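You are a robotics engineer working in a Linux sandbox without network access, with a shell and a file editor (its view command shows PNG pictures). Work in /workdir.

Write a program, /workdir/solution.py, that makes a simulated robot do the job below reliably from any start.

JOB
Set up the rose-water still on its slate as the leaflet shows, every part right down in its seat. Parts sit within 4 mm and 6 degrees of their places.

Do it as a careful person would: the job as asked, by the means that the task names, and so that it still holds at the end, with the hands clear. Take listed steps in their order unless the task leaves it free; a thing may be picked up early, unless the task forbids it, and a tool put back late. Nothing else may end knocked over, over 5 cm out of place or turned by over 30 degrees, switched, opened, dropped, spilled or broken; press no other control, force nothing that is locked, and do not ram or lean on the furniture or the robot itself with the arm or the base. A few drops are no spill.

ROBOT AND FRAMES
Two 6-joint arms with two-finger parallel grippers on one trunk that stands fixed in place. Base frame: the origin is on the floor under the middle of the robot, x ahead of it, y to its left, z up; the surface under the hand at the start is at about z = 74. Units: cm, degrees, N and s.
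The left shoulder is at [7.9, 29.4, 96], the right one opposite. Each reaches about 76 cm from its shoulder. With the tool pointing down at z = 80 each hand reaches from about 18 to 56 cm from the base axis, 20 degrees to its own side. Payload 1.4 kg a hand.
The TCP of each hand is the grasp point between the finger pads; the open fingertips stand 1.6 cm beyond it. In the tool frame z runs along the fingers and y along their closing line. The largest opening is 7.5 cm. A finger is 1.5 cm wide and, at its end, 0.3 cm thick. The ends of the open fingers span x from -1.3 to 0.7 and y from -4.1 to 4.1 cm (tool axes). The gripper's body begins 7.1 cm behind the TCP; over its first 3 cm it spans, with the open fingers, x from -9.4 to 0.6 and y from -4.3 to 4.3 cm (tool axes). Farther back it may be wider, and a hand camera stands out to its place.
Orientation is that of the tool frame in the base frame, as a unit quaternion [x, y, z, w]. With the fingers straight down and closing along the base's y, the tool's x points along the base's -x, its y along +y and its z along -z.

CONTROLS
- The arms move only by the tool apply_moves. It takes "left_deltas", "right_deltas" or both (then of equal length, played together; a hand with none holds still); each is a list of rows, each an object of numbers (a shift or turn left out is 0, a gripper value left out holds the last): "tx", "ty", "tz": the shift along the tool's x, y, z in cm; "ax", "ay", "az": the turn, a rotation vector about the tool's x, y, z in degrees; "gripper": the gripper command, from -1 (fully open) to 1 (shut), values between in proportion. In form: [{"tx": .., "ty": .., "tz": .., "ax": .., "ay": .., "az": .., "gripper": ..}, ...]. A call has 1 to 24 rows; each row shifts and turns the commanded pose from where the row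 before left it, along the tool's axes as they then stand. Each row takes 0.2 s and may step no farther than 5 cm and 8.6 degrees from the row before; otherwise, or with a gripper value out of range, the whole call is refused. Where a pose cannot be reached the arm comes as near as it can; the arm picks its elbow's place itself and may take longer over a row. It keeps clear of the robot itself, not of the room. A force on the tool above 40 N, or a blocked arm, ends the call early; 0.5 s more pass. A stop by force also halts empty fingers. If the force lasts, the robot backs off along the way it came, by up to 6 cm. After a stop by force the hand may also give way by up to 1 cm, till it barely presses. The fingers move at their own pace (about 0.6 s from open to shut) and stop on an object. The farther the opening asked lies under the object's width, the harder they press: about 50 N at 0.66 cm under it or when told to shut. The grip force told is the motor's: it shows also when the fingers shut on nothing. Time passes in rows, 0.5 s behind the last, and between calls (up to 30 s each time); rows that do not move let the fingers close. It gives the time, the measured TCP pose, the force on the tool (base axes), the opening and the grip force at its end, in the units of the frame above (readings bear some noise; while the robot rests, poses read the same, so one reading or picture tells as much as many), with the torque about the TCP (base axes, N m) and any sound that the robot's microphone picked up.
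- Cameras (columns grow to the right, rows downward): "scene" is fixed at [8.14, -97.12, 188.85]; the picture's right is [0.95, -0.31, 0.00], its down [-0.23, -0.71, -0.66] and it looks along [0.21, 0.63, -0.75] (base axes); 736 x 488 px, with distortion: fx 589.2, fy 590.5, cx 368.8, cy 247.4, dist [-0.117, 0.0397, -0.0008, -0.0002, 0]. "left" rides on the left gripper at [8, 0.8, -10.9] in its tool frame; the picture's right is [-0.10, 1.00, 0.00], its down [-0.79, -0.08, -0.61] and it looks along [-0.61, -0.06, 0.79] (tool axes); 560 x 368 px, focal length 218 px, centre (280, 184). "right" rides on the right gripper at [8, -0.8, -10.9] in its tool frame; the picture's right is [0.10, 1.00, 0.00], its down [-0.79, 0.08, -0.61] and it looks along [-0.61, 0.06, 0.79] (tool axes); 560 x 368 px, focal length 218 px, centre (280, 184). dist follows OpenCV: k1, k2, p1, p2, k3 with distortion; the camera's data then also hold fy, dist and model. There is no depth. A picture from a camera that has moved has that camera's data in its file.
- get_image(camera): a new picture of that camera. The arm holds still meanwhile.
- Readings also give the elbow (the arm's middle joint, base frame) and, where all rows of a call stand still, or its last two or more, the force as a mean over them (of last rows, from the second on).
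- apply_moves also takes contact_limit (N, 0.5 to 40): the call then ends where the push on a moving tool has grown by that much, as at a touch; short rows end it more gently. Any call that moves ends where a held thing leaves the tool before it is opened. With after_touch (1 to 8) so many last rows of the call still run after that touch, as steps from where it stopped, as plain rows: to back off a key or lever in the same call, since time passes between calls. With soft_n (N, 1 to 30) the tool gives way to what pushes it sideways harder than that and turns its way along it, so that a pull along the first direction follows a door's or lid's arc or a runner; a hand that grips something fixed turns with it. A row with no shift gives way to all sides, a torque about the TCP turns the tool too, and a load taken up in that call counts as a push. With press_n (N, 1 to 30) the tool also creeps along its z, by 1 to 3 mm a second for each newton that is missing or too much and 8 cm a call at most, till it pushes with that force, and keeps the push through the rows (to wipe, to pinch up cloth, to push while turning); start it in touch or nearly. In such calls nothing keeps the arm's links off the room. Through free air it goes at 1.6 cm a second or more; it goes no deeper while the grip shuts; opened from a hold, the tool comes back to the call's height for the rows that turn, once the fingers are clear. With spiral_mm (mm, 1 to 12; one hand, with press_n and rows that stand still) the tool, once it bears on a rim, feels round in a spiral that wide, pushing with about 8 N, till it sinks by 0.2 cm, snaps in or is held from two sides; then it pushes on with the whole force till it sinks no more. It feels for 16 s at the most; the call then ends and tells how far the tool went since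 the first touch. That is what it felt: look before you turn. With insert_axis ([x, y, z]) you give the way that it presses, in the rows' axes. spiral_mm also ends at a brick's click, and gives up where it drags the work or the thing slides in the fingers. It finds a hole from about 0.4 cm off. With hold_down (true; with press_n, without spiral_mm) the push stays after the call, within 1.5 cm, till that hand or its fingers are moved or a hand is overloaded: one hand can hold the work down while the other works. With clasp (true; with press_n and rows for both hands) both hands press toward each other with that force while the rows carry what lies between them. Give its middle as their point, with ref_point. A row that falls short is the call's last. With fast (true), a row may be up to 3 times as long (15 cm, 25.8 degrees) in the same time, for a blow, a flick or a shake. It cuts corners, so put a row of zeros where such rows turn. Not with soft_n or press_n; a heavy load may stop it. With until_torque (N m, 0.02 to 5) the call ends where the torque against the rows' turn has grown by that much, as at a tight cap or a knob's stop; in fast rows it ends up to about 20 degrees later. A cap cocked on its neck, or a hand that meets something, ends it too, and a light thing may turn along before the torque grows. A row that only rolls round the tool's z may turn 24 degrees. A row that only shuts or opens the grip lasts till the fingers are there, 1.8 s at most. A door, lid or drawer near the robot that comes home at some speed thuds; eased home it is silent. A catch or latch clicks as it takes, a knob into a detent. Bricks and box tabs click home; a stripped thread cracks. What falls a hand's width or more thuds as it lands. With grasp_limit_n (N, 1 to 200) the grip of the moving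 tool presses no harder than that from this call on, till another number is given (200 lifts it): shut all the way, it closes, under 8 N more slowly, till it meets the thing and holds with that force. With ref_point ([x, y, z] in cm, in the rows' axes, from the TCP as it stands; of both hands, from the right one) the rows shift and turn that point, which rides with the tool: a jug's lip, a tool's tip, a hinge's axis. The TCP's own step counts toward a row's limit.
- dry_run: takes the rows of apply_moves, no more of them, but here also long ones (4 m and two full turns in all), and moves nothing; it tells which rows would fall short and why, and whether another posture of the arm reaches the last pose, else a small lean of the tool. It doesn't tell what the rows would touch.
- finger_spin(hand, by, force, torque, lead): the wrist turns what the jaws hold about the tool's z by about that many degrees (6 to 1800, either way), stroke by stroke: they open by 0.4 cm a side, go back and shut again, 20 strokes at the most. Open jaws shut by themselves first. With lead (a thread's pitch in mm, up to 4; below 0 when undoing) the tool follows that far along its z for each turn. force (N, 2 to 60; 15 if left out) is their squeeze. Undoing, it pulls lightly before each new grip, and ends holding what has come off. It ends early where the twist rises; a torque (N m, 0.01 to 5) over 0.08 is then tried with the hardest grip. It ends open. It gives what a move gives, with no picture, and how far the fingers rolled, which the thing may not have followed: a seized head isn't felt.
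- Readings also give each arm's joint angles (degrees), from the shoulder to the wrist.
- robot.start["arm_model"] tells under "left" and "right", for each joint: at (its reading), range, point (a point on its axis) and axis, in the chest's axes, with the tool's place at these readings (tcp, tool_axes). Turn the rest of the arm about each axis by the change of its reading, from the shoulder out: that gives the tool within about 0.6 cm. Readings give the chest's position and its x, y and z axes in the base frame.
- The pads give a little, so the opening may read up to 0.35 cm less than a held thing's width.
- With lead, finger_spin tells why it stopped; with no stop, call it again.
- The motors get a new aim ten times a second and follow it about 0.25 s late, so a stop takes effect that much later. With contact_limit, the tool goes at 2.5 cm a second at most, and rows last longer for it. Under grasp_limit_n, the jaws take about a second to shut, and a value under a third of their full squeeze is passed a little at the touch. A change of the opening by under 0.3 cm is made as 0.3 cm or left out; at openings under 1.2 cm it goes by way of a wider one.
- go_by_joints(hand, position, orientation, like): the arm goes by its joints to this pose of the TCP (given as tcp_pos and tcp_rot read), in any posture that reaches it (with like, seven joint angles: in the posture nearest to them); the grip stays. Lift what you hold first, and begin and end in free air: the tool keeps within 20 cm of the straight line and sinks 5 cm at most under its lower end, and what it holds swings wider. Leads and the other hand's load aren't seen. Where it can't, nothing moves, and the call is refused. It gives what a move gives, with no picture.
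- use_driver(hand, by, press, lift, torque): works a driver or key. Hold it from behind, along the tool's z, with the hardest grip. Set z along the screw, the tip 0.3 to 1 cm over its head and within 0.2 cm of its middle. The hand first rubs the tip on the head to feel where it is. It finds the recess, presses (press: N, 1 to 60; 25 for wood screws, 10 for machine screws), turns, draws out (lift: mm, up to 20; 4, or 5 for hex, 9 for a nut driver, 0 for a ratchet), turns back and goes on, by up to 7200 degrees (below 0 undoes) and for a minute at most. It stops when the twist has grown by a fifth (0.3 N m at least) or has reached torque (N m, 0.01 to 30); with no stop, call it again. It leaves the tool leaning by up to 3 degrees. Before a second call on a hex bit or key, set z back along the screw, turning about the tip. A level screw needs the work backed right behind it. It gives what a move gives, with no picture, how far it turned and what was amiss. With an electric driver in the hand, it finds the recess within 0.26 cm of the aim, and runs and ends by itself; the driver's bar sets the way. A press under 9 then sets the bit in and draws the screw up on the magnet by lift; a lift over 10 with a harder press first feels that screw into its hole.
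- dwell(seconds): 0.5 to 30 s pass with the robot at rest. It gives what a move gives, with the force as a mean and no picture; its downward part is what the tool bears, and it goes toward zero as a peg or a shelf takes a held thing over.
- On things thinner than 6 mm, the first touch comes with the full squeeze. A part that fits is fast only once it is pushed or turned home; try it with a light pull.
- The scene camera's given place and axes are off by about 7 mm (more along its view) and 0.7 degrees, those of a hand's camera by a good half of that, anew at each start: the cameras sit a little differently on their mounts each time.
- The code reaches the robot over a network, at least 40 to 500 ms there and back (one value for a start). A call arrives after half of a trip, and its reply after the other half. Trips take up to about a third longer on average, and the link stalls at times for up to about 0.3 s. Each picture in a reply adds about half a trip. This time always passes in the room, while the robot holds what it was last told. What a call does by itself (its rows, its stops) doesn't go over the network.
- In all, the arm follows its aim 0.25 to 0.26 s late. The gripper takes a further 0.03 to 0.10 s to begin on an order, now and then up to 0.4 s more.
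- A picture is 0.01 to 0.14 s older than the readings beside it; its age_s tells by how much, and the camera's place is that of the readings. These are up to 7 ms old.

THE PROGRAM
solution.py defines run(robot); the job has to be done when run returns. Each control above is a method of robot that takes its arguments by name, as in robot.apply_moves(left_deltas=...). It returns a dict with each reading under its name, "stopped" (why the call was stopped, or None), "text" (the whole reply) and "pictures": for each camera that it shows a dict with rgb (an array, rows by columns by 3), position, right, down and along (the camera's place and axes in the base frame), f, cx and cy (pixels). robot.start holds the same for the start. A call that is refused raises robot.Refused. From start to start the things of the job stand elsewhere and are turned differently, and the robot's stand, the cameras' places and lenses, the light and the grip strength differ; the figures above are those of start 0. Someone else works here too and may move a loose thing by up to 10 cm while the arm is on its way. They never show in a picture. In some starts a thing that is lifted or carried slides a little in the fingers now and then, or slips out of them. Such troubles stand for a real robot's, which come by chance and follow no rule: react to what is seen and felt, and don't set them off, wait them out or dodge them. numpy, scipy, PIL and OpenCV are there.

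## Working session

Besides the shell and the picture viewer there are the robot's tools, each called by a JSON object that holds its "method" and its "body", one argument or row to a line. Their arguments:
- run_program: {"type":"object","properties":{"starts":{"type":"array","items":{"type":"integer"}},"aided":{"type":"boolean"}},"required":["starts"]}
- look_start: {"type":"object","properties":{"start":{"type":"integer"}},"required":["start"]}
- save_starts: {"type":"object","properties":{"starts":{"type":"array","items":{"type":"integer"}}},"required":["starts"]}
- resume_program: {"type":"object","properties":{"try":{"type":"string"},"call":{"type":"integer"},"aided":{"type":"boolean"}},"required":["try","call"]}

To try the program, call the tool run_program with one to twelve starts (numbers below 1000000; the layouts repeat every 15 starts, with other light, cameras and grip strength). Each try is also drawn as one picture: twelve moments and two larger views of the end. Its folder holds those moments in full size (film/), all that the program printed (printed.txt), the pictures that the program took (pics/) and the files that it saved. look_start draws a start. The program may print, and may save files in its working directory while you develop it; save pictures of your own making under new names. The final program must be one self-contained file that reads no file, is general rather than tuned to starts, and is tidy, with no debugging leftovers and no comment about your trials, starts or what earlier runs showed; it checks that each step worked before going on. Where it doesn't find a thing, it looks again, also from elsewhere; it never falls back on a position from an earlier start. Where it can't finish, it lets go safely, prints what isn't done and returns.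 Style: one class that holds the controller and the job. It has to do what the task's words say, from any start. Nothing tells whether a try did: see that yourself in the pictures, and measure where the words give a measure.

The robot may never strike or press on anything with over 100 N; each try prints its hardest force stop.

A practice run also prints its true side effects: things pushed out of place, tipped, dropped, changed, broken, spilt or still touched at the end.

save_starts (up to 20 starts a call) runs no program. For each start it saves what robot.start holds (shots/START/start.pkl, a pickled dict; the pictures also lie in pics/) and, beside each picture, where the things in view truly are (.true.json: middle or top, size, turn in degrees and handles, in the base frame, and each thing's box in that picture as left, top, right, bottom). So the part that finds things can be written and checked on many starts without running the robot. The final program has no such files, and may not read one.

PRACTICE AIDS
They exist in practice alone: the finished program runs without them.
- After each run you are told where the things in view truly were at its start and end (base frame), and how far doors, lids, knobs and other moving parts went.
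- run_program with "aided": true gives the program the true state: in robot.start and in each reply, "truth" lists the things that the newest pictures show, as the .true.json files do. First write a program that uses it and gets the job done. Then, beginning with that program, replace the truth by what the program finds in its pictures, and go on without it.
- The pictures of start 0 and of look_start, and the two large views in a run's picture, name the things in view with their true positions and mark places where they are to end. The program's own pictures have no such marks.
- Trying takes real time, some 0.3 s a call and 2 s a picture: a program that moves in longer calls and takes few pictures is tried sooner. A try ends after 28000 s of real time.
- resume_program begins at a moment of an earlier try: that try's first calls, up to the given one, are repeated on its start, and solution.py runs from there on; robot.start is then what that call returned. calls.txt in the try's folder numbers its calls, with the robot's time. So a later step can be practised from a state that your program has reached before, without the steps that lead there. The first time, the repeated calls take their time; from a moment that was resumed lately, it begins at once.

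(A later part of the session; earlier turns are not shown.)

View /workdir/v/a.png

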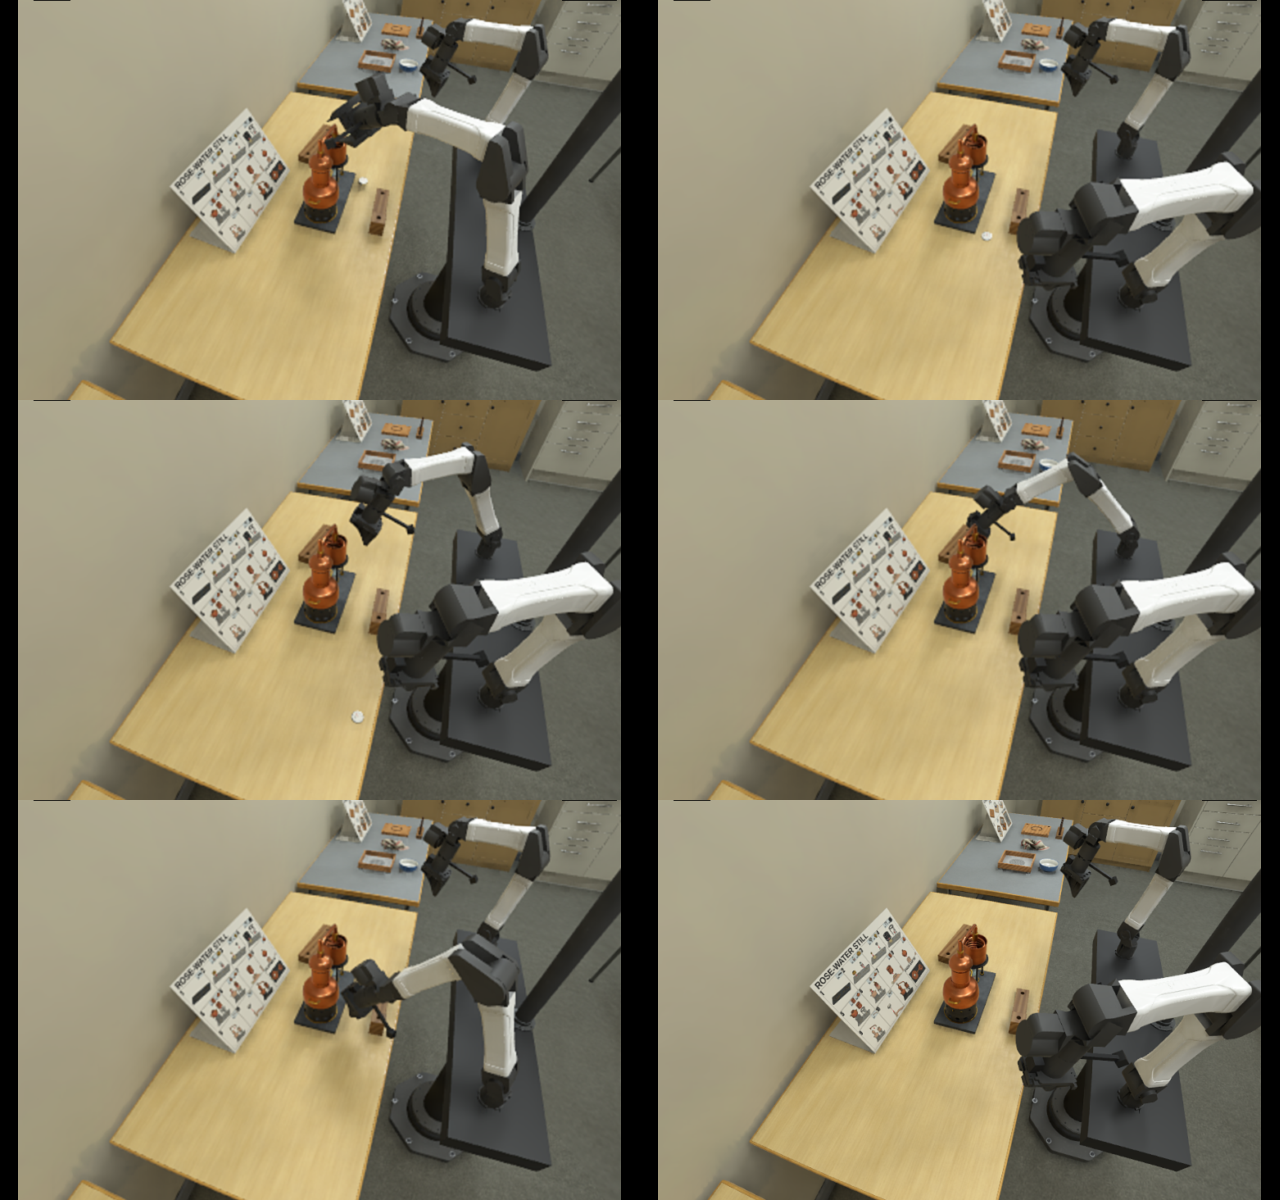

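```bash
cd /workdir && cat src/h_find.py
```

```text
    # ------------------------------------------------------------------------------------------------ finding

    def prepare(self, view):
        """Gives a view its colours against the table's, and weights for the pixels that nothing known explains."""
        kept, self.x = self.x, self.x.copy()
        self.x[view.arm.at][WANDER] = view.wander
        view.items, self.x = self.stage(view), kept
        if not hasattr(view, 'tint'):
            points = carry(inv(view.T), grid(np.arange(32, 85, 1.5), np.arange(-62, 63, 1.5), [TABLE]))
            points = points[~self.hidden(view, view.items, points)]
            if len(points) > 150:
                view.arm.table.append(np.median(sample(view.rgb, project(view, points)), axis=0))
            view.tint = tint(view.rgb, np.median(view.arm.table, axis=0))
        solids, rests, slate, rings = np.zeros((4, *view.rgb.shape[:2]), np.float32)
        for key, item in view.items.items():
            for shell in item.body.shells:
                points = carry(item.T, shell)
                pixels = project(view, points[points[:, 2] > 1]).round().clip(-9999, 9999).astype(np.int32)
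                if len(pixels) > 2:
                    mask = {SLATE: slate, DRILLED: rests, STEPPED: rests}.get(key, solids)
                    cv2.fillConvexPoly(mask, cv2.convexHull(pixels), 1)
            if key == SLATE:
                points = carry(item.T, item.body.skin[item.body.paint == 'brass', :3])
                rings[tuple(project(view, points[in_frame(view, points)]).round().astype(int).T[::-1])] = 1
        if self.inland is not None:
            top = np.float32(self.inland.reshape(FIELD_SIZE) > 0)
            solids = np.maximum(solids, 1 - cv2.warpPerspective(top, cell_pixels(view, 0), view.rgb.shape[1::-1]))
        solids, rests, slate = (cv2.dilate(mask, np.ones((3, 3))) for mask in (solids, rests, slate))
        view.open = (1 - solids) * (1 - rests)
        view.explained = np.max([solids, rests * paint_share(view, 'wood'), slate * paint_share(view, 'slate'),
                                 cv2.dilate(rings, np.ones((7, 7)))], axis=0)

    def sights(self, thing, T, views, most=5):
        """The best views of a thing at the pose T, each with the thing's pose from the camera and its edges."""
        sights = []
        centre = middle(thing, T)
        for view in sorted(views, key=lambda view: norm(view.T[:3, 3] - centre)):
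            item = Record(key=thing.name, body=thing.body, T=inv(view.T) @ T)
            if len(sights) < most and self.show_edges(view, {**view.items, thing.name: item}, thing.name):
                sights.append((view, item.T, item.edges))
        return sights

    def rate(self, thing, T, views):
        """The share of a thing's edges at the pose T that the views bear out, each within its own small error."""
        found, length = 0, 15
        for sight in self.sights(thing, T, views):
            fit = polish([sight], sigmas(0.003 * norm(sight[1][:3, 3]), 0.1), np.zeros(6))
            found, length = found + fit.merit, length + fit.length
        return found / length

    def refine(self, thing, T, views, shift, free):
        """The pose near T at which a thing's edges fit the views best; unless it is free it stays as it rests."""
        swing = min(45 / thing.body.radius, 9)
        frame = adjoint(pose(thing.body.centre, T[:3, :3].T))
        yaw = 1 if abs(T[2, 2]) > 0.99 and thing.name not in UNROUND else swing
        play = sigmas(shift / 2, 1.3 * swing) if free else sigmas([shift, shift, 0.15], [0.7, 0.7, yaw])
        covariance = frame @ play @ frame.T
        for scale in (1, 0.4, 0.1) if free else (1, 0.1):
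            sights = self.sights(thing, T, views)
            if sights:
                T = T @ twist(match_edges(sights, covariance * scale, self.rng, 700, 1))
        return T

    @staticmethod
    def lying(thing, views, allowed, fallen):
        """Likely poses of a thing on the bare table by its colours, each with its merit."""
        poses = table_poses(thing, fallen)
        tall = 1 if thing.name == LEAFLET else max(carry(T, thing.body.cloud)[:, 2].max() for T in poses)
        volume = paint_volume(views, set(thing.body.paint), int(tall / CELL) + 3)
        fits = np.array([paint_fit(volume, thing.body, T) for T in poses]) * allowed
        least, most = (0.35, 30) if fallen and thing.name in STEPS else (0.5, 6 if thing.name in TIPPY else 3)
        least, guesses = max(0.08, least * fits.max()), []
        while len(guesses) < most and fits.max() > least:
            k, i, j = np.unravel_index(fits.argmax(), fits.shape)
            guesses.append((fits.max(), pose([*(FIELD_CORNER + CELL * np.array([i, j])), TABLE]) @ poses[k]))
            alike = [angle(T[:3, 2], poses[k][:3, 2]) < 50 for T in poses]
            fits[alike, max(i - 6, 0):i + 7, max(j - 6, 0):j + 7] = 0
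        return guesses

    def leaning(self, thing, views):
        """Likely poses of a thing on or against others by its colours, each with its merit."""
        volume, world = paint_volume(views, set(thing.body.paint), 44), self.world()
        cells = np.argwhere((volume > 0.25) & (self.inland.reshape(FIELD_SIZE) > 0))
        seeds = CELLS[0] + CELL * cells[:, [1, 2, 0]]
        room = self.free_space(seeds, world, table=0)
        volume[tuple(cells[room < -0.2].T)] = -0.5
        seeds, guesses = seeds[(room > 0) & (room < 3)], []
        poses, merits = tumble_fit(volume, thing.body, seeds, self.rng) if len(seeds) else ([], np.zeros(0))
        for i in np.argsort(-merits)[:(merits > 0.1).sum()]:
            alike = [norm(middle(thing, T) - middle(thing, poses[i])) < 2.5 and angle(T[:3, 2], poses[i][:3, 2]) < 25
                     for _, T in guesses]
            if len(guesses) < 12 and not any(alike) and -0.8 < self.clearance(thing, poses[i], world, 0) < 1:
                guesses.append((merits[i], poses[i]))
        return guesses

    def clearance(self, thing, T, world, table=TABLE):
        return self.free_space(carry(T, thing.body.cloud[::3]), world, table=table).min()

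    def sunk(self, thing, T):
        """The pose T, moved straight down or up till the thing just bears on what is under it."""
        world, T = self.world(thing.name), pose(Z) @ T
        for _ in range(25):
            T = pose(-(self.clearance(thing, T, world) + 0.05).clip(0, 3) * Z) @ T
        return T

    def guesses(self, thing, views, allowed, fallen):
        """Poses worth trying for a thing, each with its merit and whether the thing is free to tilt there."""
        homes = [self.things[rest].T @ seat for name, rest, seat in STANDS
                 if name == thing.name and self.things[rest].T is not None]
        guesses = [(0.4, T, False) for T in homes]
        if fallen or not homes:
            guesses += [(merit, T, False) for merit, T in self.lying(thing, views, allowed, fallen)]
        if fallen and thing.name in STEPS:
            guesses += [(merit, T, True) for merit, T in self.leaning(thing, views)]
            if STEPS[thing.name].base in self.seated + [SLATE] and self.things[SLATE].T is not None:
                guesses.append((0.3, self.seat_pose(thing.name), True))
        if thing.name in self.lost:
            leans = [np.zeros(3)] + list(0.4 * ring(6)) * (thing.name in STEPS)
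            guesses += [(0.3, self.sunk(thing, self.lost[thing.name] @ twist(np.r_[0, 0, 0, lean], thing.body.centre)),
                         thing.name in STEPS) for lean in leans]
        return guesses

    def offers(self, thing, guesses, views):
        """Each guess fitted to the views and rated, if there is room for it; it ranks lower upside down."""
        for merit, T, free in guesses:
            T = self.refine(thing, T, views, 0.8 + 0.04 * thing.body.radius, free)
            if thing.name in UNROUND:
                spins = T @ spin(np.array(UNROUND[thing.name][1]))
                T = self.refine(thing, max(spins, key=lambda T: self.rate(thing, T, views)), views, 0.25, free)
            if self.has_room(thing, T) and not (free and self.clearance(thing, T, self.world()) > 0.5):
                rating = self.rate(thing, T, views) - 0.02 * (1 - T[2, 2]) - 0.03 * free
                yield Record(thing=thing, T=T, place=middle(thing, T), merit=merit, rating=rating,
                             rank=rating + 0.3 * merit - 0.1 * (T[2, 2] < -0.9))

    def search(self, things, views, fallen=False):
        """The poses that views offer for things, one for each place, the best borne out first."""
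        def best(offers):
            return [offer for offer in sorted(offers, key=lambda offer: -offer.rank) if not any(
                rival.thing is offer.thing and rival.rank > offer.rank and norm(rival.place - offer.place) < 2
                for rival in offers)]

        for view in views:
            self.prepare(view)
        allowed = (self.inland > 1.2) & (fallen | (CELLS[:, 0] < 87)) & (self.free_space(CELLS + Z, self.world()) > 0)
        found = []
        for thing in things:
            guesses = self.guesses(thing, views, allowed.reshape(FIELD_SIZE), fallen)
            offers = best(list(self.offers(thing, guesses, views)))
            for near in offers[:3 * (fallen and thing.body.radius < 4)]:
                turned = [pose([*(near.place - middle(thing, T))[:2], TABLE]) @ T for T in table_poses(thing, fallen)]
                offers += self.offers(thing, [(near.merit, T, False) for T in turned], views)
            found += offers
        return best(found)

    def has_room(self, thing, T):
        return self.clearance(thing, T, self.world(*[rest for name, rest, _ in STANDS if name == thing.name])) > -0.6

    def accept(self, offer, least):
        """Gives a missing thing an offered pose if that is borne out so well and there is room for it."""
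        thing = offer.thing
        if thing.T is None and offer.rating > least and self.has_room(thing, offer.T):
            self.put(thing, offer.T, self.standing(offer.T, 0.3))
            self.lost.pop(thing.name, None)

    @staticmethod
    def standing(T, shift):
        """The covariance of a thing that rests at about the pose T."""
        flat = adjoint(pose(R=T[:3, :3].T))
        upright = T[2, 2] > 0.995 and T[2, 3] < TABLE + 0.4
        return flat @ sigmas([shift, shift, 0.03 if upright else 0.1], [0.15, 0.15, 3] if upright else 2.5) @ flat.T

    def anchor(self, views):
        """Finds the slate while the cameras' true poses are still unknown; tells whether that worked."""
        slate, tries = self.things[SLATE], []
        for view in views:
            self.prepare(view)
            tries += [(merit, view, T) for merit, T in self.lying(slate, [view], True, False)[:1]]
        before, results = self.belief(), [(0.15, self.belief())]
        for _, view, T in sorted(tries, key=lambda t: -t[0])[:3]:
            for flip in (0, 180):
                self.believe(before)
                self.put(slate, T @ spin(flip), sigmas([7, 7, 0.02], [0.05, 0.05, 5]))
                item = self.stage(view)[SLATE]
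                self.learn(skew(unit(inv(item.T)[:3, 3])) @ item.A[:3], np.zeros(3), np.eye(3))
                same_arm = [view] + [other for _, other, _ in tries if other.arm is view.arm][:2]
                seen = [s for s in (self.absorb(other).support.get(SLATE) for other in same_arm) if s]
                borne = sum((s.share - 0.3) * s.length for s in seen) / sum([s.length for s in seen], 100)
                results.append((borne, self.belief()))
        self.believe(max(results, key=lambda result: result[0])[1])
        return slate.T is not None

    def reconcile(self, views):
        """Works out the arms' errors and the things' poses anew from the views, starting from what is known."""
        self.P = block_diag(*[0.25 * part for part in ARM_ERRORS] * 2, np.zeros((len(self.x) - 60,) * 2))
        for thing in self.things.values():
            if thing.T is not None:
                self.put(thing, thing.T, self.standing(thing.T, 0.5))
        for view in sorted(views, key=lambda v: -sum(s.length for key, s in v.support.items() if key in self.things)):
            self.absorb(view)

    def take_stock(self, views):
        """Finds what isn't known yet in the views, the large things first."""
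        if self.things[SLATE].T is None:
            if not self.anchor(views):
                return
            slate = self.things[SLATE].T[:3, 3]
            for view in sorted(views, key=lambda view: angle(view.T[:3, 2], slate - view.T[:3, 3])):
                self.prepare(self.absorb(view))
            self.inland = table_top(views, self.things[SLATE].T[:3, :3])
        for names in ROUNDS + [list(self.things)]:
            wanted = [self.things[name] for name in names if self.things[name].T is None]
            if wanted:
                for offer in self.search(wanted, views):
                    self.accept(offer, 0.4)
                if names is ROUNDS[1] or names is ROUNDS[-1]:
                    self.reconcile(views)

    def inspect(self, target, count, elevations, distances):
        """Views of a place from several sides."""
        views = []
        for arm in sorted(self.arms, key=lambda arm: norm(arm.root - target)):
            if len(views) < count:
                self.park(self.other(arm))
                if not arm.held:
                    self.open_to(arm, 0.4)
                ranges = np.add(distances, 18 * bool(arm.held))
                for q in self.viewpoints(arm, target, elevations, ranges, self.other_balls(arm))[:60]:
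                    eye = (self.posture(arm, q)[0] @ arm.mount)[:3, 3]
                    if len(views) < count and all(angle(eye - target, view.T[:3, 3] - target) > 20 for view in views):
                        path = self.route(arm, q)
                        if path is not None:
                            self.follow(arm, path)
                            views.append(self.look(arm))
        return views

    def missing(self):
        return [t for name, t in self.things.items() if t.T is None and (name in STEPS or name in self.lost)]

    def strays(self):
        """The loose things that pictures have failed to show in their places."""
        return [thing for name, thing in self.things.items()
                if thing.T is not None and thing.misses > 1 and not thing.holder and name not in self.seated + [SLATE]]

    def sweep(self, swerve):
        """Views of the whole table from the free hands."""
        views = []
        for arm in (arm for arm in self.arms if not arm.held):
            self.park(self.other(arm))
            self.open_to(arm, 0.4)
            for heading, *spot in SURVEY:
                self.travel(arm, self.around_root(arm, heading + swerve, *spot))
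                views.append(self.shoot(arm) if self.inland is None else self.look(arm))
        return views

    def survey(self):
        """Looks over the whole table, and again from elsewhere for what that doesn't show."""
        views = []
        for swerve in (0, 9):
            if self.inland is None:
                views += self.sweep(swerve)
                self.take_stock(views)
        if self.inland is None:
            raise Setback('the slate is nowhere to be seen')
        self.comb(views, [None])

    def comb(self, views, places):
        """Looks round some places, then all over the table, and closely at what is likely, till nothing is missing.

        The place None stands for a sweep of the whole table, unless there are views and no other places.
        """
        tried = []
        for place in places + list(grid([72, 45], [-30, 30, 0, -55, 55], [TABLE])):
            if not self.missing():
                return
            if place is not None:
                views += self.inspect(np.r_[place[:2], TABLE + 2], 4, [58, 45, 70], [30, 36, 44])
            elif len(places) > 1 or not views:
                views += self.sweep(0)
            for again in (True, True, False):
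                del views[:-MOST_VIEWS]
                offers = self.search(self.missing(), views, fallen=True)
                for offer in offers:
                    inspected = any(norm(offer.place - near) < 4 for near in tried)
                    self.accept(offer, 0.58 if not inspected else 0.44 if offer.rank < 0.5 else 0.37)
                likely = [offer.place for offer in offers if offer.thing.T is None and offer.rating > 0.15
                          and all(norm(offer.place - near) > 4 for near in tried)]
                if not (likely and again):
                    break
                tried.append(likely[0])
                views += self.inspect(likely[0], 3, [50, 35, 65, 80], [19, 23, 28, 36])

    def lose(self, thing):
        self.lost[thing.name], thing.T = thing.T, None

    def find_lost(self, wanted):
        """Looks for a missing wanted thing and for those that aren't where they were, once they've stopped rolling."""
        for attempt in range(4):
            strays = self.strays()
            if not strays and (wanted is None or wanted.T is not None or attempt > 1):
                return
            for thing in strays:
                self.lose(thing)
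            self.robot.dwell(seconds=10)
            places = np.array([middle(self.things[name], T) for name, T in self.lost.items()]).reshape(-1, 3)
            self.comb([], list(places[spread(places * [1, 1, 0], 15)]) + [None])
            for name in set(self.lost) - set(STEPS):
                self.put(self.things[name], self.lost.pop(name), sigmas(0.3, 1))
```

```bash
cd /workdir && cat src/k_job.py
```

```text
    # ------------------------------------------------------------------------------------------------ handling

    def take(self, thing, plan):
        """Brings the open hand up to a part under its own camera and closes it."""
        arm = plan.arm
        self.open_to(arm, opening(plan.gap))
        self.travel(arm, self.joints_for(arm, pose(APPROACH * plan.way) @ self.place(thing) @ plan.grip))
        self.slacken(thing, 1)
        start, axis = self.hand(arm), self.place(thing)[:3, 2]
        try:
            for far in (2, 0, 0, 0):
                self.confirm(thing, arm)
                for stray in self.strays():
                    raise Setback(f'the {stray.name} isn\'t where it was')
                if angle(axis, self.place(thing)[:3, 2]) > 14:
                    raise Setback(f'the {thing.name} lies otherwise than it seemed')
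                goal = pose(-SNUG.get(thing.name, 0) * axis[2] * Z) @ self.place(thing) @ plan.grip
                if norm((self.hand(arm) - goal)[:3, 3]) < 0.25:
                    break
                self.glide(arm, pose(far * plan.way) @ goal, 0.6)
            self.send(arm, [{'gripper': 1.0}], grasp_limit_n=SQUEEZE.get(thing.name, 45) * (0.4 if plan.rough else 1))
            if abs(arm.width + 0.1 - plan.gap) > 0.5 + 0.9 * plan.rough:
                thing.misses = 2
                raise Setback(f'the fingers missed the {thing.name}')
        except Setback:
            self.withdraw(arm, plan.gap, start)
            raise
        arm.gap = min(plan.gap, arm.width + 0.4)

    def pick(self, thing, plan):
        self.park(self.other(plan.arm))
        self.take(thing, plan)
        self.hand_over(thing, plan.arm)
        self.glide(plan.arm, pose(plan.rise * Z) @ self.hand(plan.arm), 0.8)
        self.check_hold(thing)

    def pass_on(self, thing, plan):
        """Has the other hand take a held part over in the air and seat it."""
        giver = thing.holder
        if giver is not plan.arm:
            self.travel(giver, self.joints_for(giver, plan.target @ inv(thing.T)))
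            self.check_hold(thing)
            self.take(thing, plan)
            self.hand_over(thing, plan.arm)
            self.withdraw(giver, giver.gap, self.hand(giver) @ pose(-APPROACH * Z))
            self.check_hold(thing)
            self.park(giver)
        self.insert(thing)

    def withdraw(self, arm, gap, T):
        """Takes the strain off the joints, opens the fingers and draws the hand back to the pose T."""
        self.drive(arm, [arm.q - np.clip(arm.q - arm.aim, arm.lag @ [1, -0.5], arm.lag @ [1, 0.5])])
        self.open_to(arm, opening(gap))
        self.glide(arm, T, 0.7)

    def release(self, thing, way):
        arm = thing.holder
        self.hand_over(thing, None)
        self.withdraw(arm, arm.gap, pose(APPROACH * way) @ self.hand(arm))

    def check_hold(self, thing):
        """Measures anew how a thing sits in the fingers."""
        if thing.holder.width < thing.holder.gap - 0.8:
            raise Setback(f'the {thing.name} has slipped out')
        self.slacken(thing, 1)
        self.confirm(thing, thing.holder)

    def watch(self, helper, target, hands):
        """Puts the free hand's camera where it sees a place from across the view of the hand that works there."""
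        arm = self.other(helper)
        others = np.vstack([self.other_balls(helper), *self.balls(arm, self.postures(arm, hands), 7, arm.held)[:, ::2]])
        across = target - (hands[0] @ arm.mount)[:3, 3]
        self.open_to(helper, 0.4)
        for q in self.viewpoints(helper, target, [32, 22, 45, 58], [21, 26, 32, 40, 50], others, across)[:6]:
            path = self.route(helper, q)
            if path is not None:
                return self.follow(helper, path)

    def offset(self, thing):
        return (self.place(thing) - self.seat_pose(thing.name))[:3, 3]

    def insert(self, thing):
        """Takes a held part over its seat, feels it into each mouth, lets it down and lets go."""
        arm, step = thing.holder, STEPS[thing.name]
        helper, way = self.other(arm), self.delivery(thing, self.seat_pose(thing.name), step.clear)
        if not way:
            raise Setback(f'the {thing.name} can\'t be seated as it is held')

        def hand(height):
            return pose(height * Z) @ self.seat_pose(thing.name) @ way.spin @ inv(thing.T)

        def behold():
            self.slacken(thing, 0.25)
            for name in step.bearers:
                self.loosen(self.things[name], sigmas([0.03, 0.03, 0.003], 0.1) * (name != SLATE))
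            self.confirm(thing, arm, helper)
            for base in self.shaken(thing):
                self.glide(arm, hand(step.clear), 0.5)
                raise Setback(f'the {base.name} seems to have left its seat')
            return self.offset(thing)

        self.travel(arm, self.joints_for(arm, hand(step.clear)))
        self.check_hold(thing)
        top = step.mouths[0]
        self.watch(helper, self.seat_pose(thing.name)[:3, 3] + top * Z, [hand(0), hand(top + 1.7)])
        self.confirm(thing, helper)
        if self.racking:
            self.confirm(self.things[STEPPED], arm, helper)
        for mouth in step.mouths:
            depth = 0
            for _ in range(4):
                self.glide(arm, hand(mouth + 1.7), 0.5)
                self.glide(arm, hand(mouth + 0.8), 0.3)
                behold()
                self.glide(arm, hand(mouth + 0.3), 0.2)
                low = hand(mouth - (0.45 if depth > 0.1 else 0.25))
                self.glide(arm, low, 0.15, PUSH)
                for radius in RUBS:
                    if self.offset(thing)[2] > mouth - 0.35:
                        circle = pose(radius * ring(10)[np.arange(11) % 10]) @ low
                        self.follow(arm, self.postures(arm, circle), [PUSH] * len(circle))
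                depth = mouth - behold()[2]
                if depth > 0.3:
                    break
            else:
                self.glide(arm, hand(step.clear), 0.5)
                raise Setback(f'the {thing.name} won\'t go into its seat')
        centring = (self.seat_pose(thing.name, ideal=True) - self.seat_pose(thing.name))[:3, 3] * [1, 1, 0]
        self.glide(arm, pose(centring.clip(-0.2, 0.2)) @ hand(-0.05), 0.2, PUSH)
        self.release(thing, way.exit)
        self.put(thing, self.seat_pose(thing.name) @ way.spin, sigmas([0.15, 0.15, 0.3], [1.7, 1.7, 2.5]))
        self.confirm(thing, arm, helper)
        if not self.sits(thing):
            raise Setback(f'the {thing.name} doesn\'t sit right')

    def set_down(self, thing, T, steady):
        """Lays a held part on the table at the pose T; unless it is steady there, it has to be found anew."""
        arm, way = thing.holder, self.delivery(thing, T, LIFT)
        if not way:
            raise Setback(f'the {thing.name} can\'t be laid down as it is held')
        self.park(self.other(arm))
        self.travel(arm, self.joints_for(arm, pose(LIFT * Z) @ T @ way.spin @ inv(thing.T)))
        if thing.misses < 2:
            self.check_hold(thing)
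        for height, speed, push in ((1, 0.6, None), (-0.1, 0.25, PUSH)):
            self.glide(arm, pose(height * Z) @ T @ way.spin @ inv(thing.T), speed, push)
        self.release(thing, way.exit)
        thing.laid += 1
        self.put(thing, pose((T - thing.T)[2, 3] * Z) @ thing.T, self.standing(T, 0.4))
        if steady:
            self.confirm(thing, arm)
        else:
            thing.misses = 2

    def put_aside(self, thing):
        """Lays a held part down as its grip allows, best where the next grip can seat it; at worst it lets go low."""
        spots = sorted(self.spots(thing, True, self.world()), key=lambda spot: spot.cost + 3 * (not spot.steady))
        for height, choosy in ((0, True), (0, False), (0.8, False), (2, False)):
            for spot in spots:
                T = pose(height * Z) @ spot.T
                if self.delivery(thing, T, LIFT):
                    onward = choosy and spot.steady and self.seating(thing, T, LIFT)
                    if not choosy or onward and onward.cost < 9:
                        return self.set_down(thing, T, spot.steady and not height)
        turns = Rotation.from_quat(self.rng.normal(size=(1500 * bool(spots), 4))).as_matrix()
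        leans = [touching(thing.body, R) for R in turns]
        for k, lean in enumerate(sorted(leans, key=lambda T: middle(thing, T)[2])):
            place = middle(thing, spots[k % len(spots)].T) - middle(thing, lean)
            T = pose([*place[:2], TABLE + 0.3]) @ lean
            if self.delivery(thing, T, LIFT):
                return self.set_down(thing, T, False)
        raise Setback(f'there is nowhere to lay the {thing.name} down')

    def shove(self, rest, plan):
        """Pushes a rest along the table with a fingertip; the soft arm trails, so the push is measured and added to."""
        arm, start = plan.arm, inv(rest.T) @ plan.T
        self.park(self.other(arm))
        self.open_to(arm, 7.5)
        self.travel(arm, self.joints_for(arm, pose(APPROACH * Z) @ plan.T))
        for height in (2.5, 0):
            self.confirm(rest, arm)
            self.glide(arm, pose(height * Z) @ rest.T @ start, 0.6)
        self.shoved, goal, end = True, self.hand(arm), rest.T[:3, 3] + SHOVE * plan.way
        for _ in range(4):
            short, before = (end - rest.T[:3, 3]) @ plan.way, self.hand(arm)
            if short > 0.3:
                goal = pose(short * plan.way) @ goal
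                self.glide(arm, goal, 0.3, PUSH)
                went = (self.hand(arm) - before)[:3, 3] @ plan.way
                self.put(rest, pose(0.8 * went * plan.way) @ rest.T, self.standing(rest.T, 0.6))
                self.confirm(rest, arm)
        for shift in (-plan.way, APPROACH * Z):
            self.glide(arm, pose(shift) @ self.hand(arm), 0.6)

    def rake(self, thing, plan):
        """Hooks a part with the held pipe and draws it nearer; it then has to be found anew."""
        arm, pipe = plan.arm, self.things[PIPE]
        hook = pose(-middle(thing, thing.T)) @ plan.hook

        def hand(shift):
            return pose(middle(thing, thing.T) + shift) @ hook @ inv(pipe.T)

        self.travel(arm, self.joints_for(arm, hand(2 * LIFT * Z)))
        self.check_hold(pipe)
        for height in (LIFT, 0):
            self.confirm(thing, arm)
            self.glide(arm, hand(height * Z), 0.5)
        goals = [hand(shift - plan.draw * plan.out) for shift in (0, plan.out, plan.out + 2 * LIFT * Z)]
        thing.T, thing.misses = pose(-0.7 * plan.draw * plan.out) @ thing.T, 2
        for goal in goals:
            self.glide(arm, goal, 0.4, PUSH / 10)
        self.check_hold(pipe)

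    def fetch(self, thing, plan):
        """Takes the pipe and rakes with it until a part that was out of reach can be gripped in an ordinary way."""
        self.seated = [name for name in self.seated if name != PIPE]
        self.pick(self.things[PIPE], plan)
        for _ in range(5):
            if plan:
                self.rake(thing, plan)
                self.find_lost(thing)
                plan = thing.T is not None and not self.plan(thing, False) and self.raking(thing)

    def put_back(self, pipe):
        """Returns the pipe after its use as a hook: to its seat if that is ready, else to its rest."""
        self.racking = HELMET not in self.seated
        try:
            self.insert(pipe)
        finally:
            self.racking = False

    def recover(self, thing):
        """After a setback, finds out whether the hand still holds a part; if it can't tell how, it lays it down."""
        arm = thing.holder
        self.read(self.robot.dwell(seconds=0.5))
        try:
            self.check_hold(thing)
        except Setback:
            thing.misses = 2
            if arm.width > 0.35:
                return self.put_aside(thing)
            self.hand_over(thing, None)
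            self.lose(thing)

    # ------------------------------------------------------------------------------------------------ the steps

    def sits(self, thing):
        """Whether a part is right down in its seat all round, and turned as it should be."""
        step, off = STEPS[thing.name], inv(self.seat_pose(thing.name)) @ thing.T
        risen = (carry(off, thing.body.cloud) - thing.body.cloud)[:, 2].max()
        askew = abs(np.angle((off[0, 0] + 1j * off[1, 0]) ** step.turns, deg=True)) / max(step.turns, 1)
        aside = norm(carry(off, [step.mouths[0] * Z])[0, :2])
        return -0.6 < risen < 0.42 and aside < 0.6 and max(askew, angle(off[:3, 2], Z)) < 4.5

    def stand(self, thing):
        """Takes a seated part to stand upright on its base, which the pictures tell less exactly."""
        seat, misses = self.seat_pose(thing.name), thing.misses
        x, y = (inv(seat) @ thing.T)[:2, 0]
        self.put(thing, seat @ spin(np.degrees(np.arctan2(y, x))), sigmas([0.15, 0.15, 0.1], [0.4, 0.4, 1.5]))
        thing.misses = misses

    def bearers(self, thing):
        return [self.things[name] for name in STEPS[thing.name].bearers if name in self.seated]

    def shaken(self, thing):
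        """The seated parts that are to bear this one, if pictures keep failing to show them in their seats."""
        return [base for base in self.bearers(thing) if base.misses > 4]

    def plan(self, thing, early):
        """A part's next move: to its seat if one grip will do, else to a spot for a new grip.

        Before its turn a part is moved only if the still, as it grows, would put it out of reach.
        """
        world, best = self.world_before(thing.name), self.seating(thing, thing.T, self.rise(thing))
        if best and best.cost < 6:
            return None if early else best
        best = cheapest(best, self.staging(thing, world, world))
        if early:
            return None if best and best.cost < 6 else self.staging(thing, self.world(), world)
        relay = (thing.name == PIPE or not best) and self.relay(thing, world)
        if not (relay or best and best.total < 16):
            best = cheapest(best, self.staging(thing, world, world, leaning=True))
        return relay or best

    def last_resort(self, thing):
        """A makeshift grip on a part; if the drilled rest hems the part in, that is first shoved off, but only once."""
        pinch, rest = self.pinch(thing, self.world()), self.things[DRILLED]
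        if rest.T is not None and not self.shoved and self.clearance(thing, thing.T, {DRILLED: rest.T}, 0) < 4:
            plan = self.clearing(thing, rest, pinch.cost - 4 if pinch else np.inf)
            if plan:
                self.shove(rest, plan)
                self.slacken(thing, 2)
                self.confirm(thing, plan.arm)
                return self.plan(thing, False) or self.pinch(thing, self.world())
        return pinch

    def move(self, thing, early=False):
        """Seats a part, or only brings it within reach for later; tries again after setbacks.

        If a part that is to bear it has left its seat, that part counts as not seated again and this one waits.
        """
        snags = blanks = 0
        pipe = self.things[PIPE]
        for _ in range(15):
            try:
                for held in filter(None, [arm.held for arm in self.arms]):
                    self.recover(held)
                if pipe.holder and thing is not pipe:
                    (self.put_aside if snags > 1 or self.things[STEPPED].T is None else self.put_back)(pipe)
                if not early and STEPS[thing.name].base not in self.seated + [SLATE]:
                    return
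                if not thing.holder:
                    self.find_lost(None if early else thing)
                    if thing.T is None:
                        break
                    if not early and not self.shaken(thing) and self.sits(thing):
                        self.stand(thing)
                        return self.seated.append(thing.name)
                    if self.shaken(thing) and norm(self.offset(thing)) > 4:
                        return self.seated.remove(self.shaken(thing)[0].name)
                    plan, snags = self.plan(thing, early), 0
                    raking = not plan and not (early and self.graspable(thing)) and self.raking(thing)
                    if raking:
                        self.fetch(thing, raking)
                        continue
                    plan = plan or not early and self.last_resort(thing)
                    if not plan:
                        blanks += 1
                        if early or blanks > 2:
                            break
                        thing.misses = 2
                        raise Setback(f'no grip suits the {thing.name} as it seems to lie')
                    self.pick(thing, plan)
                (self.put_aside if snags > 1 or self.shaken(thing) else plan.finish)(thing)
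                if early:
                    return
            except Setback as setback:
                print(f'Setback: {setback}.')
                snags += 1
                for base in self.bearers(thing):
                    self.stand(base)
        if not early or thing.holder or pipe.holder:
            raise Setback(f'the {thing.name} could not be {"found" if thing.T is None else "seated"}')

    def stand_back(self):
        """Lays down what is still held and takes both hands away."""
        for arm in self.arms:
            try:
                if arm.held:
                    self.put_aside(arm.held)
                self.park(arm)
            except Setback as setback:
                print(f'Setback: {setback}.')

    def undone(self):
        return [name for name in STEPS if name not in self.seated]

    def work(self):
        try:
            self.survey()
            for name in STEPS:
                self.move(self.things[name], early=True)
            for _ in range(len(STEPS) + 6):
                for name in self.undone()[:1]:
                    self.move(self.things[name])
        except Exception as trouble:
            print(f'Giving up: {trouble}.')
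        self.stand_back()
        print('Not seated: ' + ', '.join(self.undone()) + '.' if self.undone() else 'The still is set up.')
```

```bash
cd /workdir && sed -n 462,492p runs/054_start128/calls.txt | tr '\n' ';'; python3 - <<'E'
import cv2,numpy as np,glob
fs=[f for f in sorted(glob.glob('runs/054_start128/pics/*.png')) if 470<=int(f.split('/')[-1][:3])<=522]
tm={int(l.split()[0]):l.split()[1] for l in open('runs/054_start128/calls.txt')}
print([f.split('/')[-1] for f in fs])
t=[]
for f in fs[:24]:
    im=cv2.resize(cv2.imread(f)[::-1,::-1],(373,245)); n=f.split('/')[-1]; cv2.putText(im,n[:5],(3,16),0,.5,(255,0,0),2); t.append(im)
while len(t)%4: t.append(0*t[0])
cv2.imwrite('v/a.png',np.vstack([np.hstack(t[i:i+4]) for i in range(0,len(t),4)]))
E
```

```text
462 940.9 s apply_moves;463 941.1 s get_image;464 941.5 s get_image;465 943.6 s apply_moves;466 945.8 s apply_moves;467 946.0 s get_image;468 946.3 s get_image;469 949.4 s apply_moves;470 950.3 s apply_moves;471 951.4 s apply_moves;472 954.0 s apply_moves;473 954.2 s get_image;474 954.5 s get_image;475 959.5 s apply_moves;476 961.1 s apply_moves;477 966.6 s apply_moves;478 966.8 s get_image;479 969.7 s apply_moves;480 969.9 s get_image;481 971.9 s apply_moves;482 972.2 s get_image;483 975.0 s apply_moves;484 977.7 s apply_moves;485 979.4 s dwell;486 980.4 s go_by_joints;487 981.6 s dwell;488 992.4 s dwell;489 998.0 s apply_moves;490 999.1 s apply_moves;491 1002.9 s apply_moves;492 1003.2 s get_image;['470_left.png', '472_right.png', '475_left.png', '476_right.png', '480_left.png', '481_right.png', '486_left.png', '487_right.png', '492_left.png', '494_left.png', '496_left.png', '499_left.png', '501_left.png', '503_right.png', '506_left.png', '507_right.png', '510_left.png', '511_right.png', '516_left.png', '517_right.png',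 '522_left.png']
```

View /workdir/v/a.png

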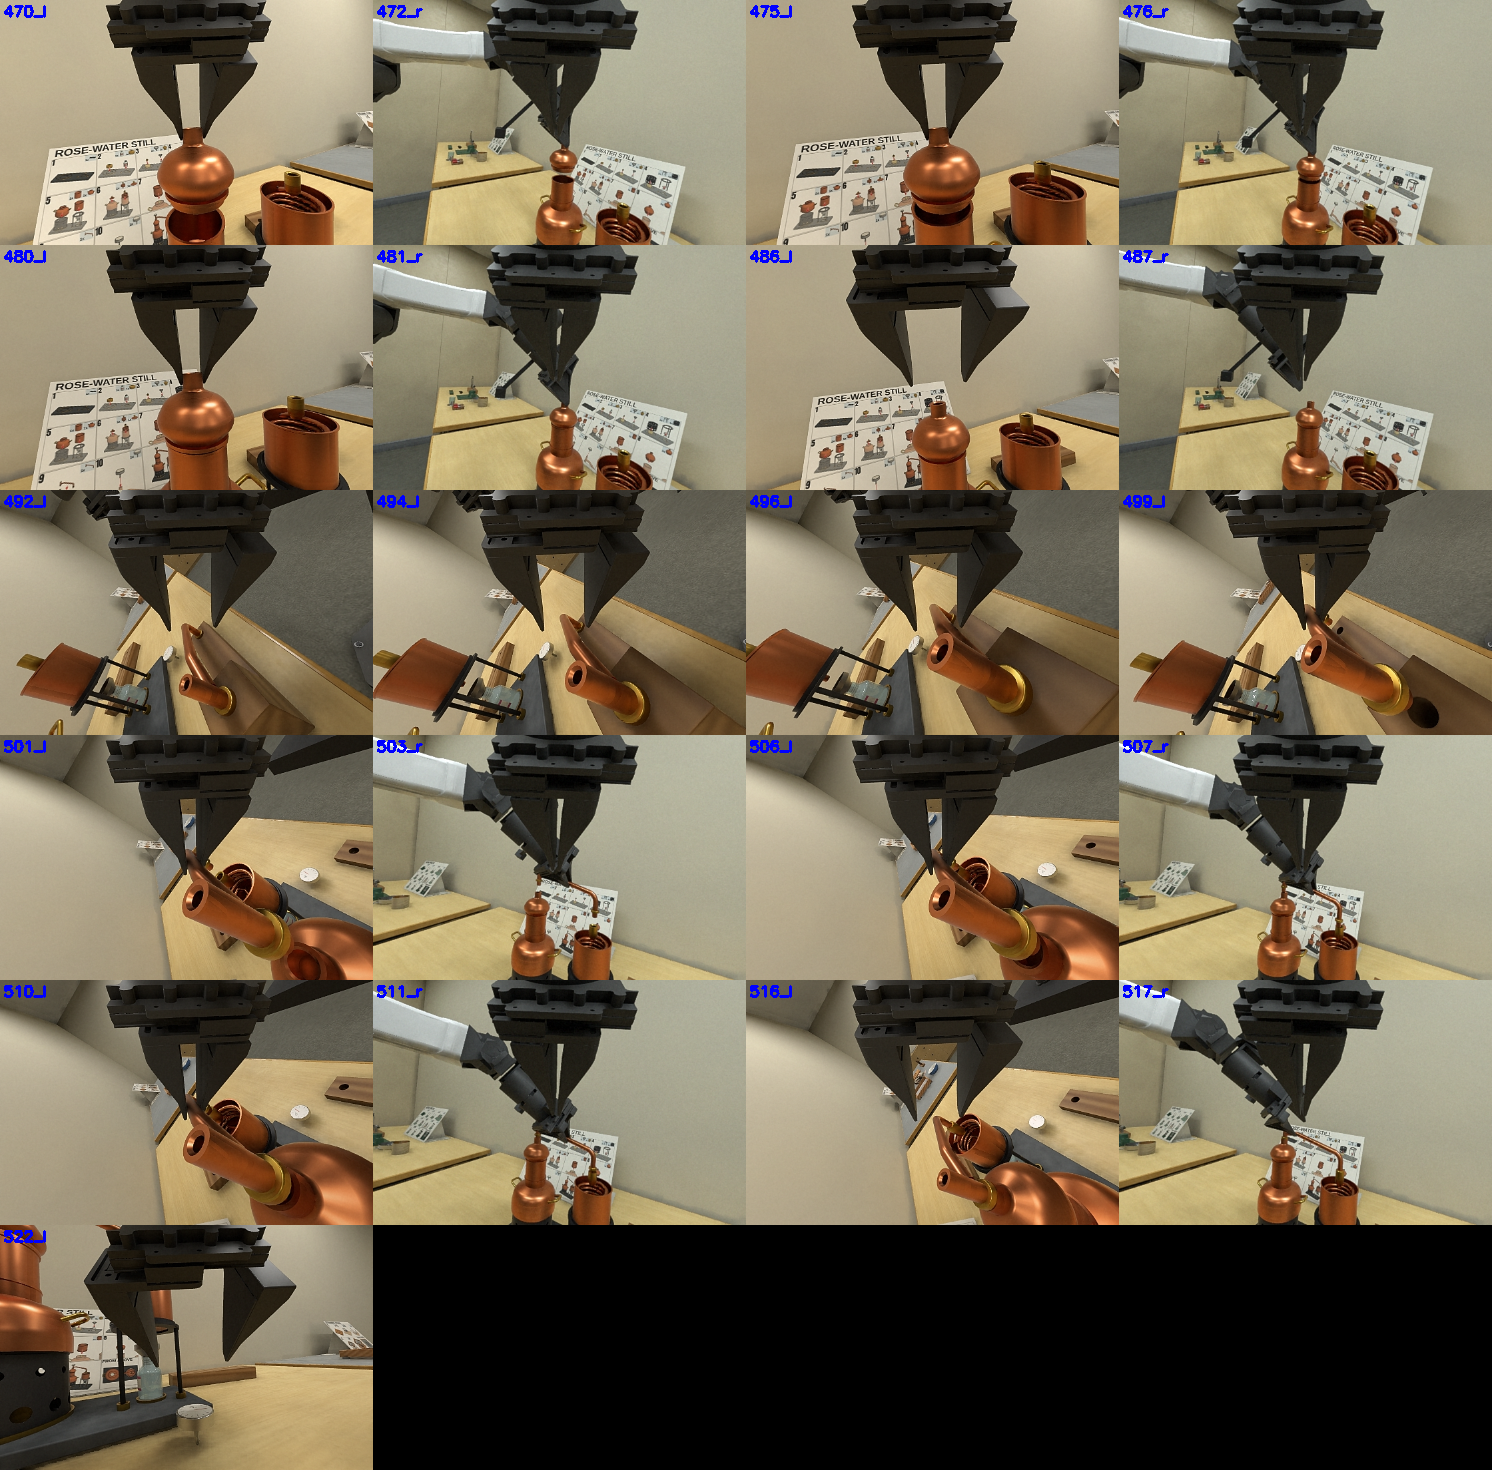

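```bash
cd /workdir && python3 - <<'E'
import cv2,numpy as np,glob
allf=sorted(glob.glob('runs/054_start128/pics/*.png'))[3:]
ts=[l.split()[1] for l in open('runs/054_start128/calls.txt') if 'get_image' in l]
print(len(allf),len(ts))
t=[]
for f,tt in zip(allf,ts):
    n=f.split('/')[-1]
    if int(n[:3])>=524 and len(t)<24:
        im=cv2.resize(cv2.imread(f)[::-1,::-1],(373,245)); cv2.putText(im,n[:5]+' '+tt,(3,16),0,.5,(255,0,0),2); t.append(im)
cv2.imwrite('v/a.png',np.vstack([np.hstack(t[i:i+4]) for i in range(0,len(t),4)]))
E
```

```text
342 342
```

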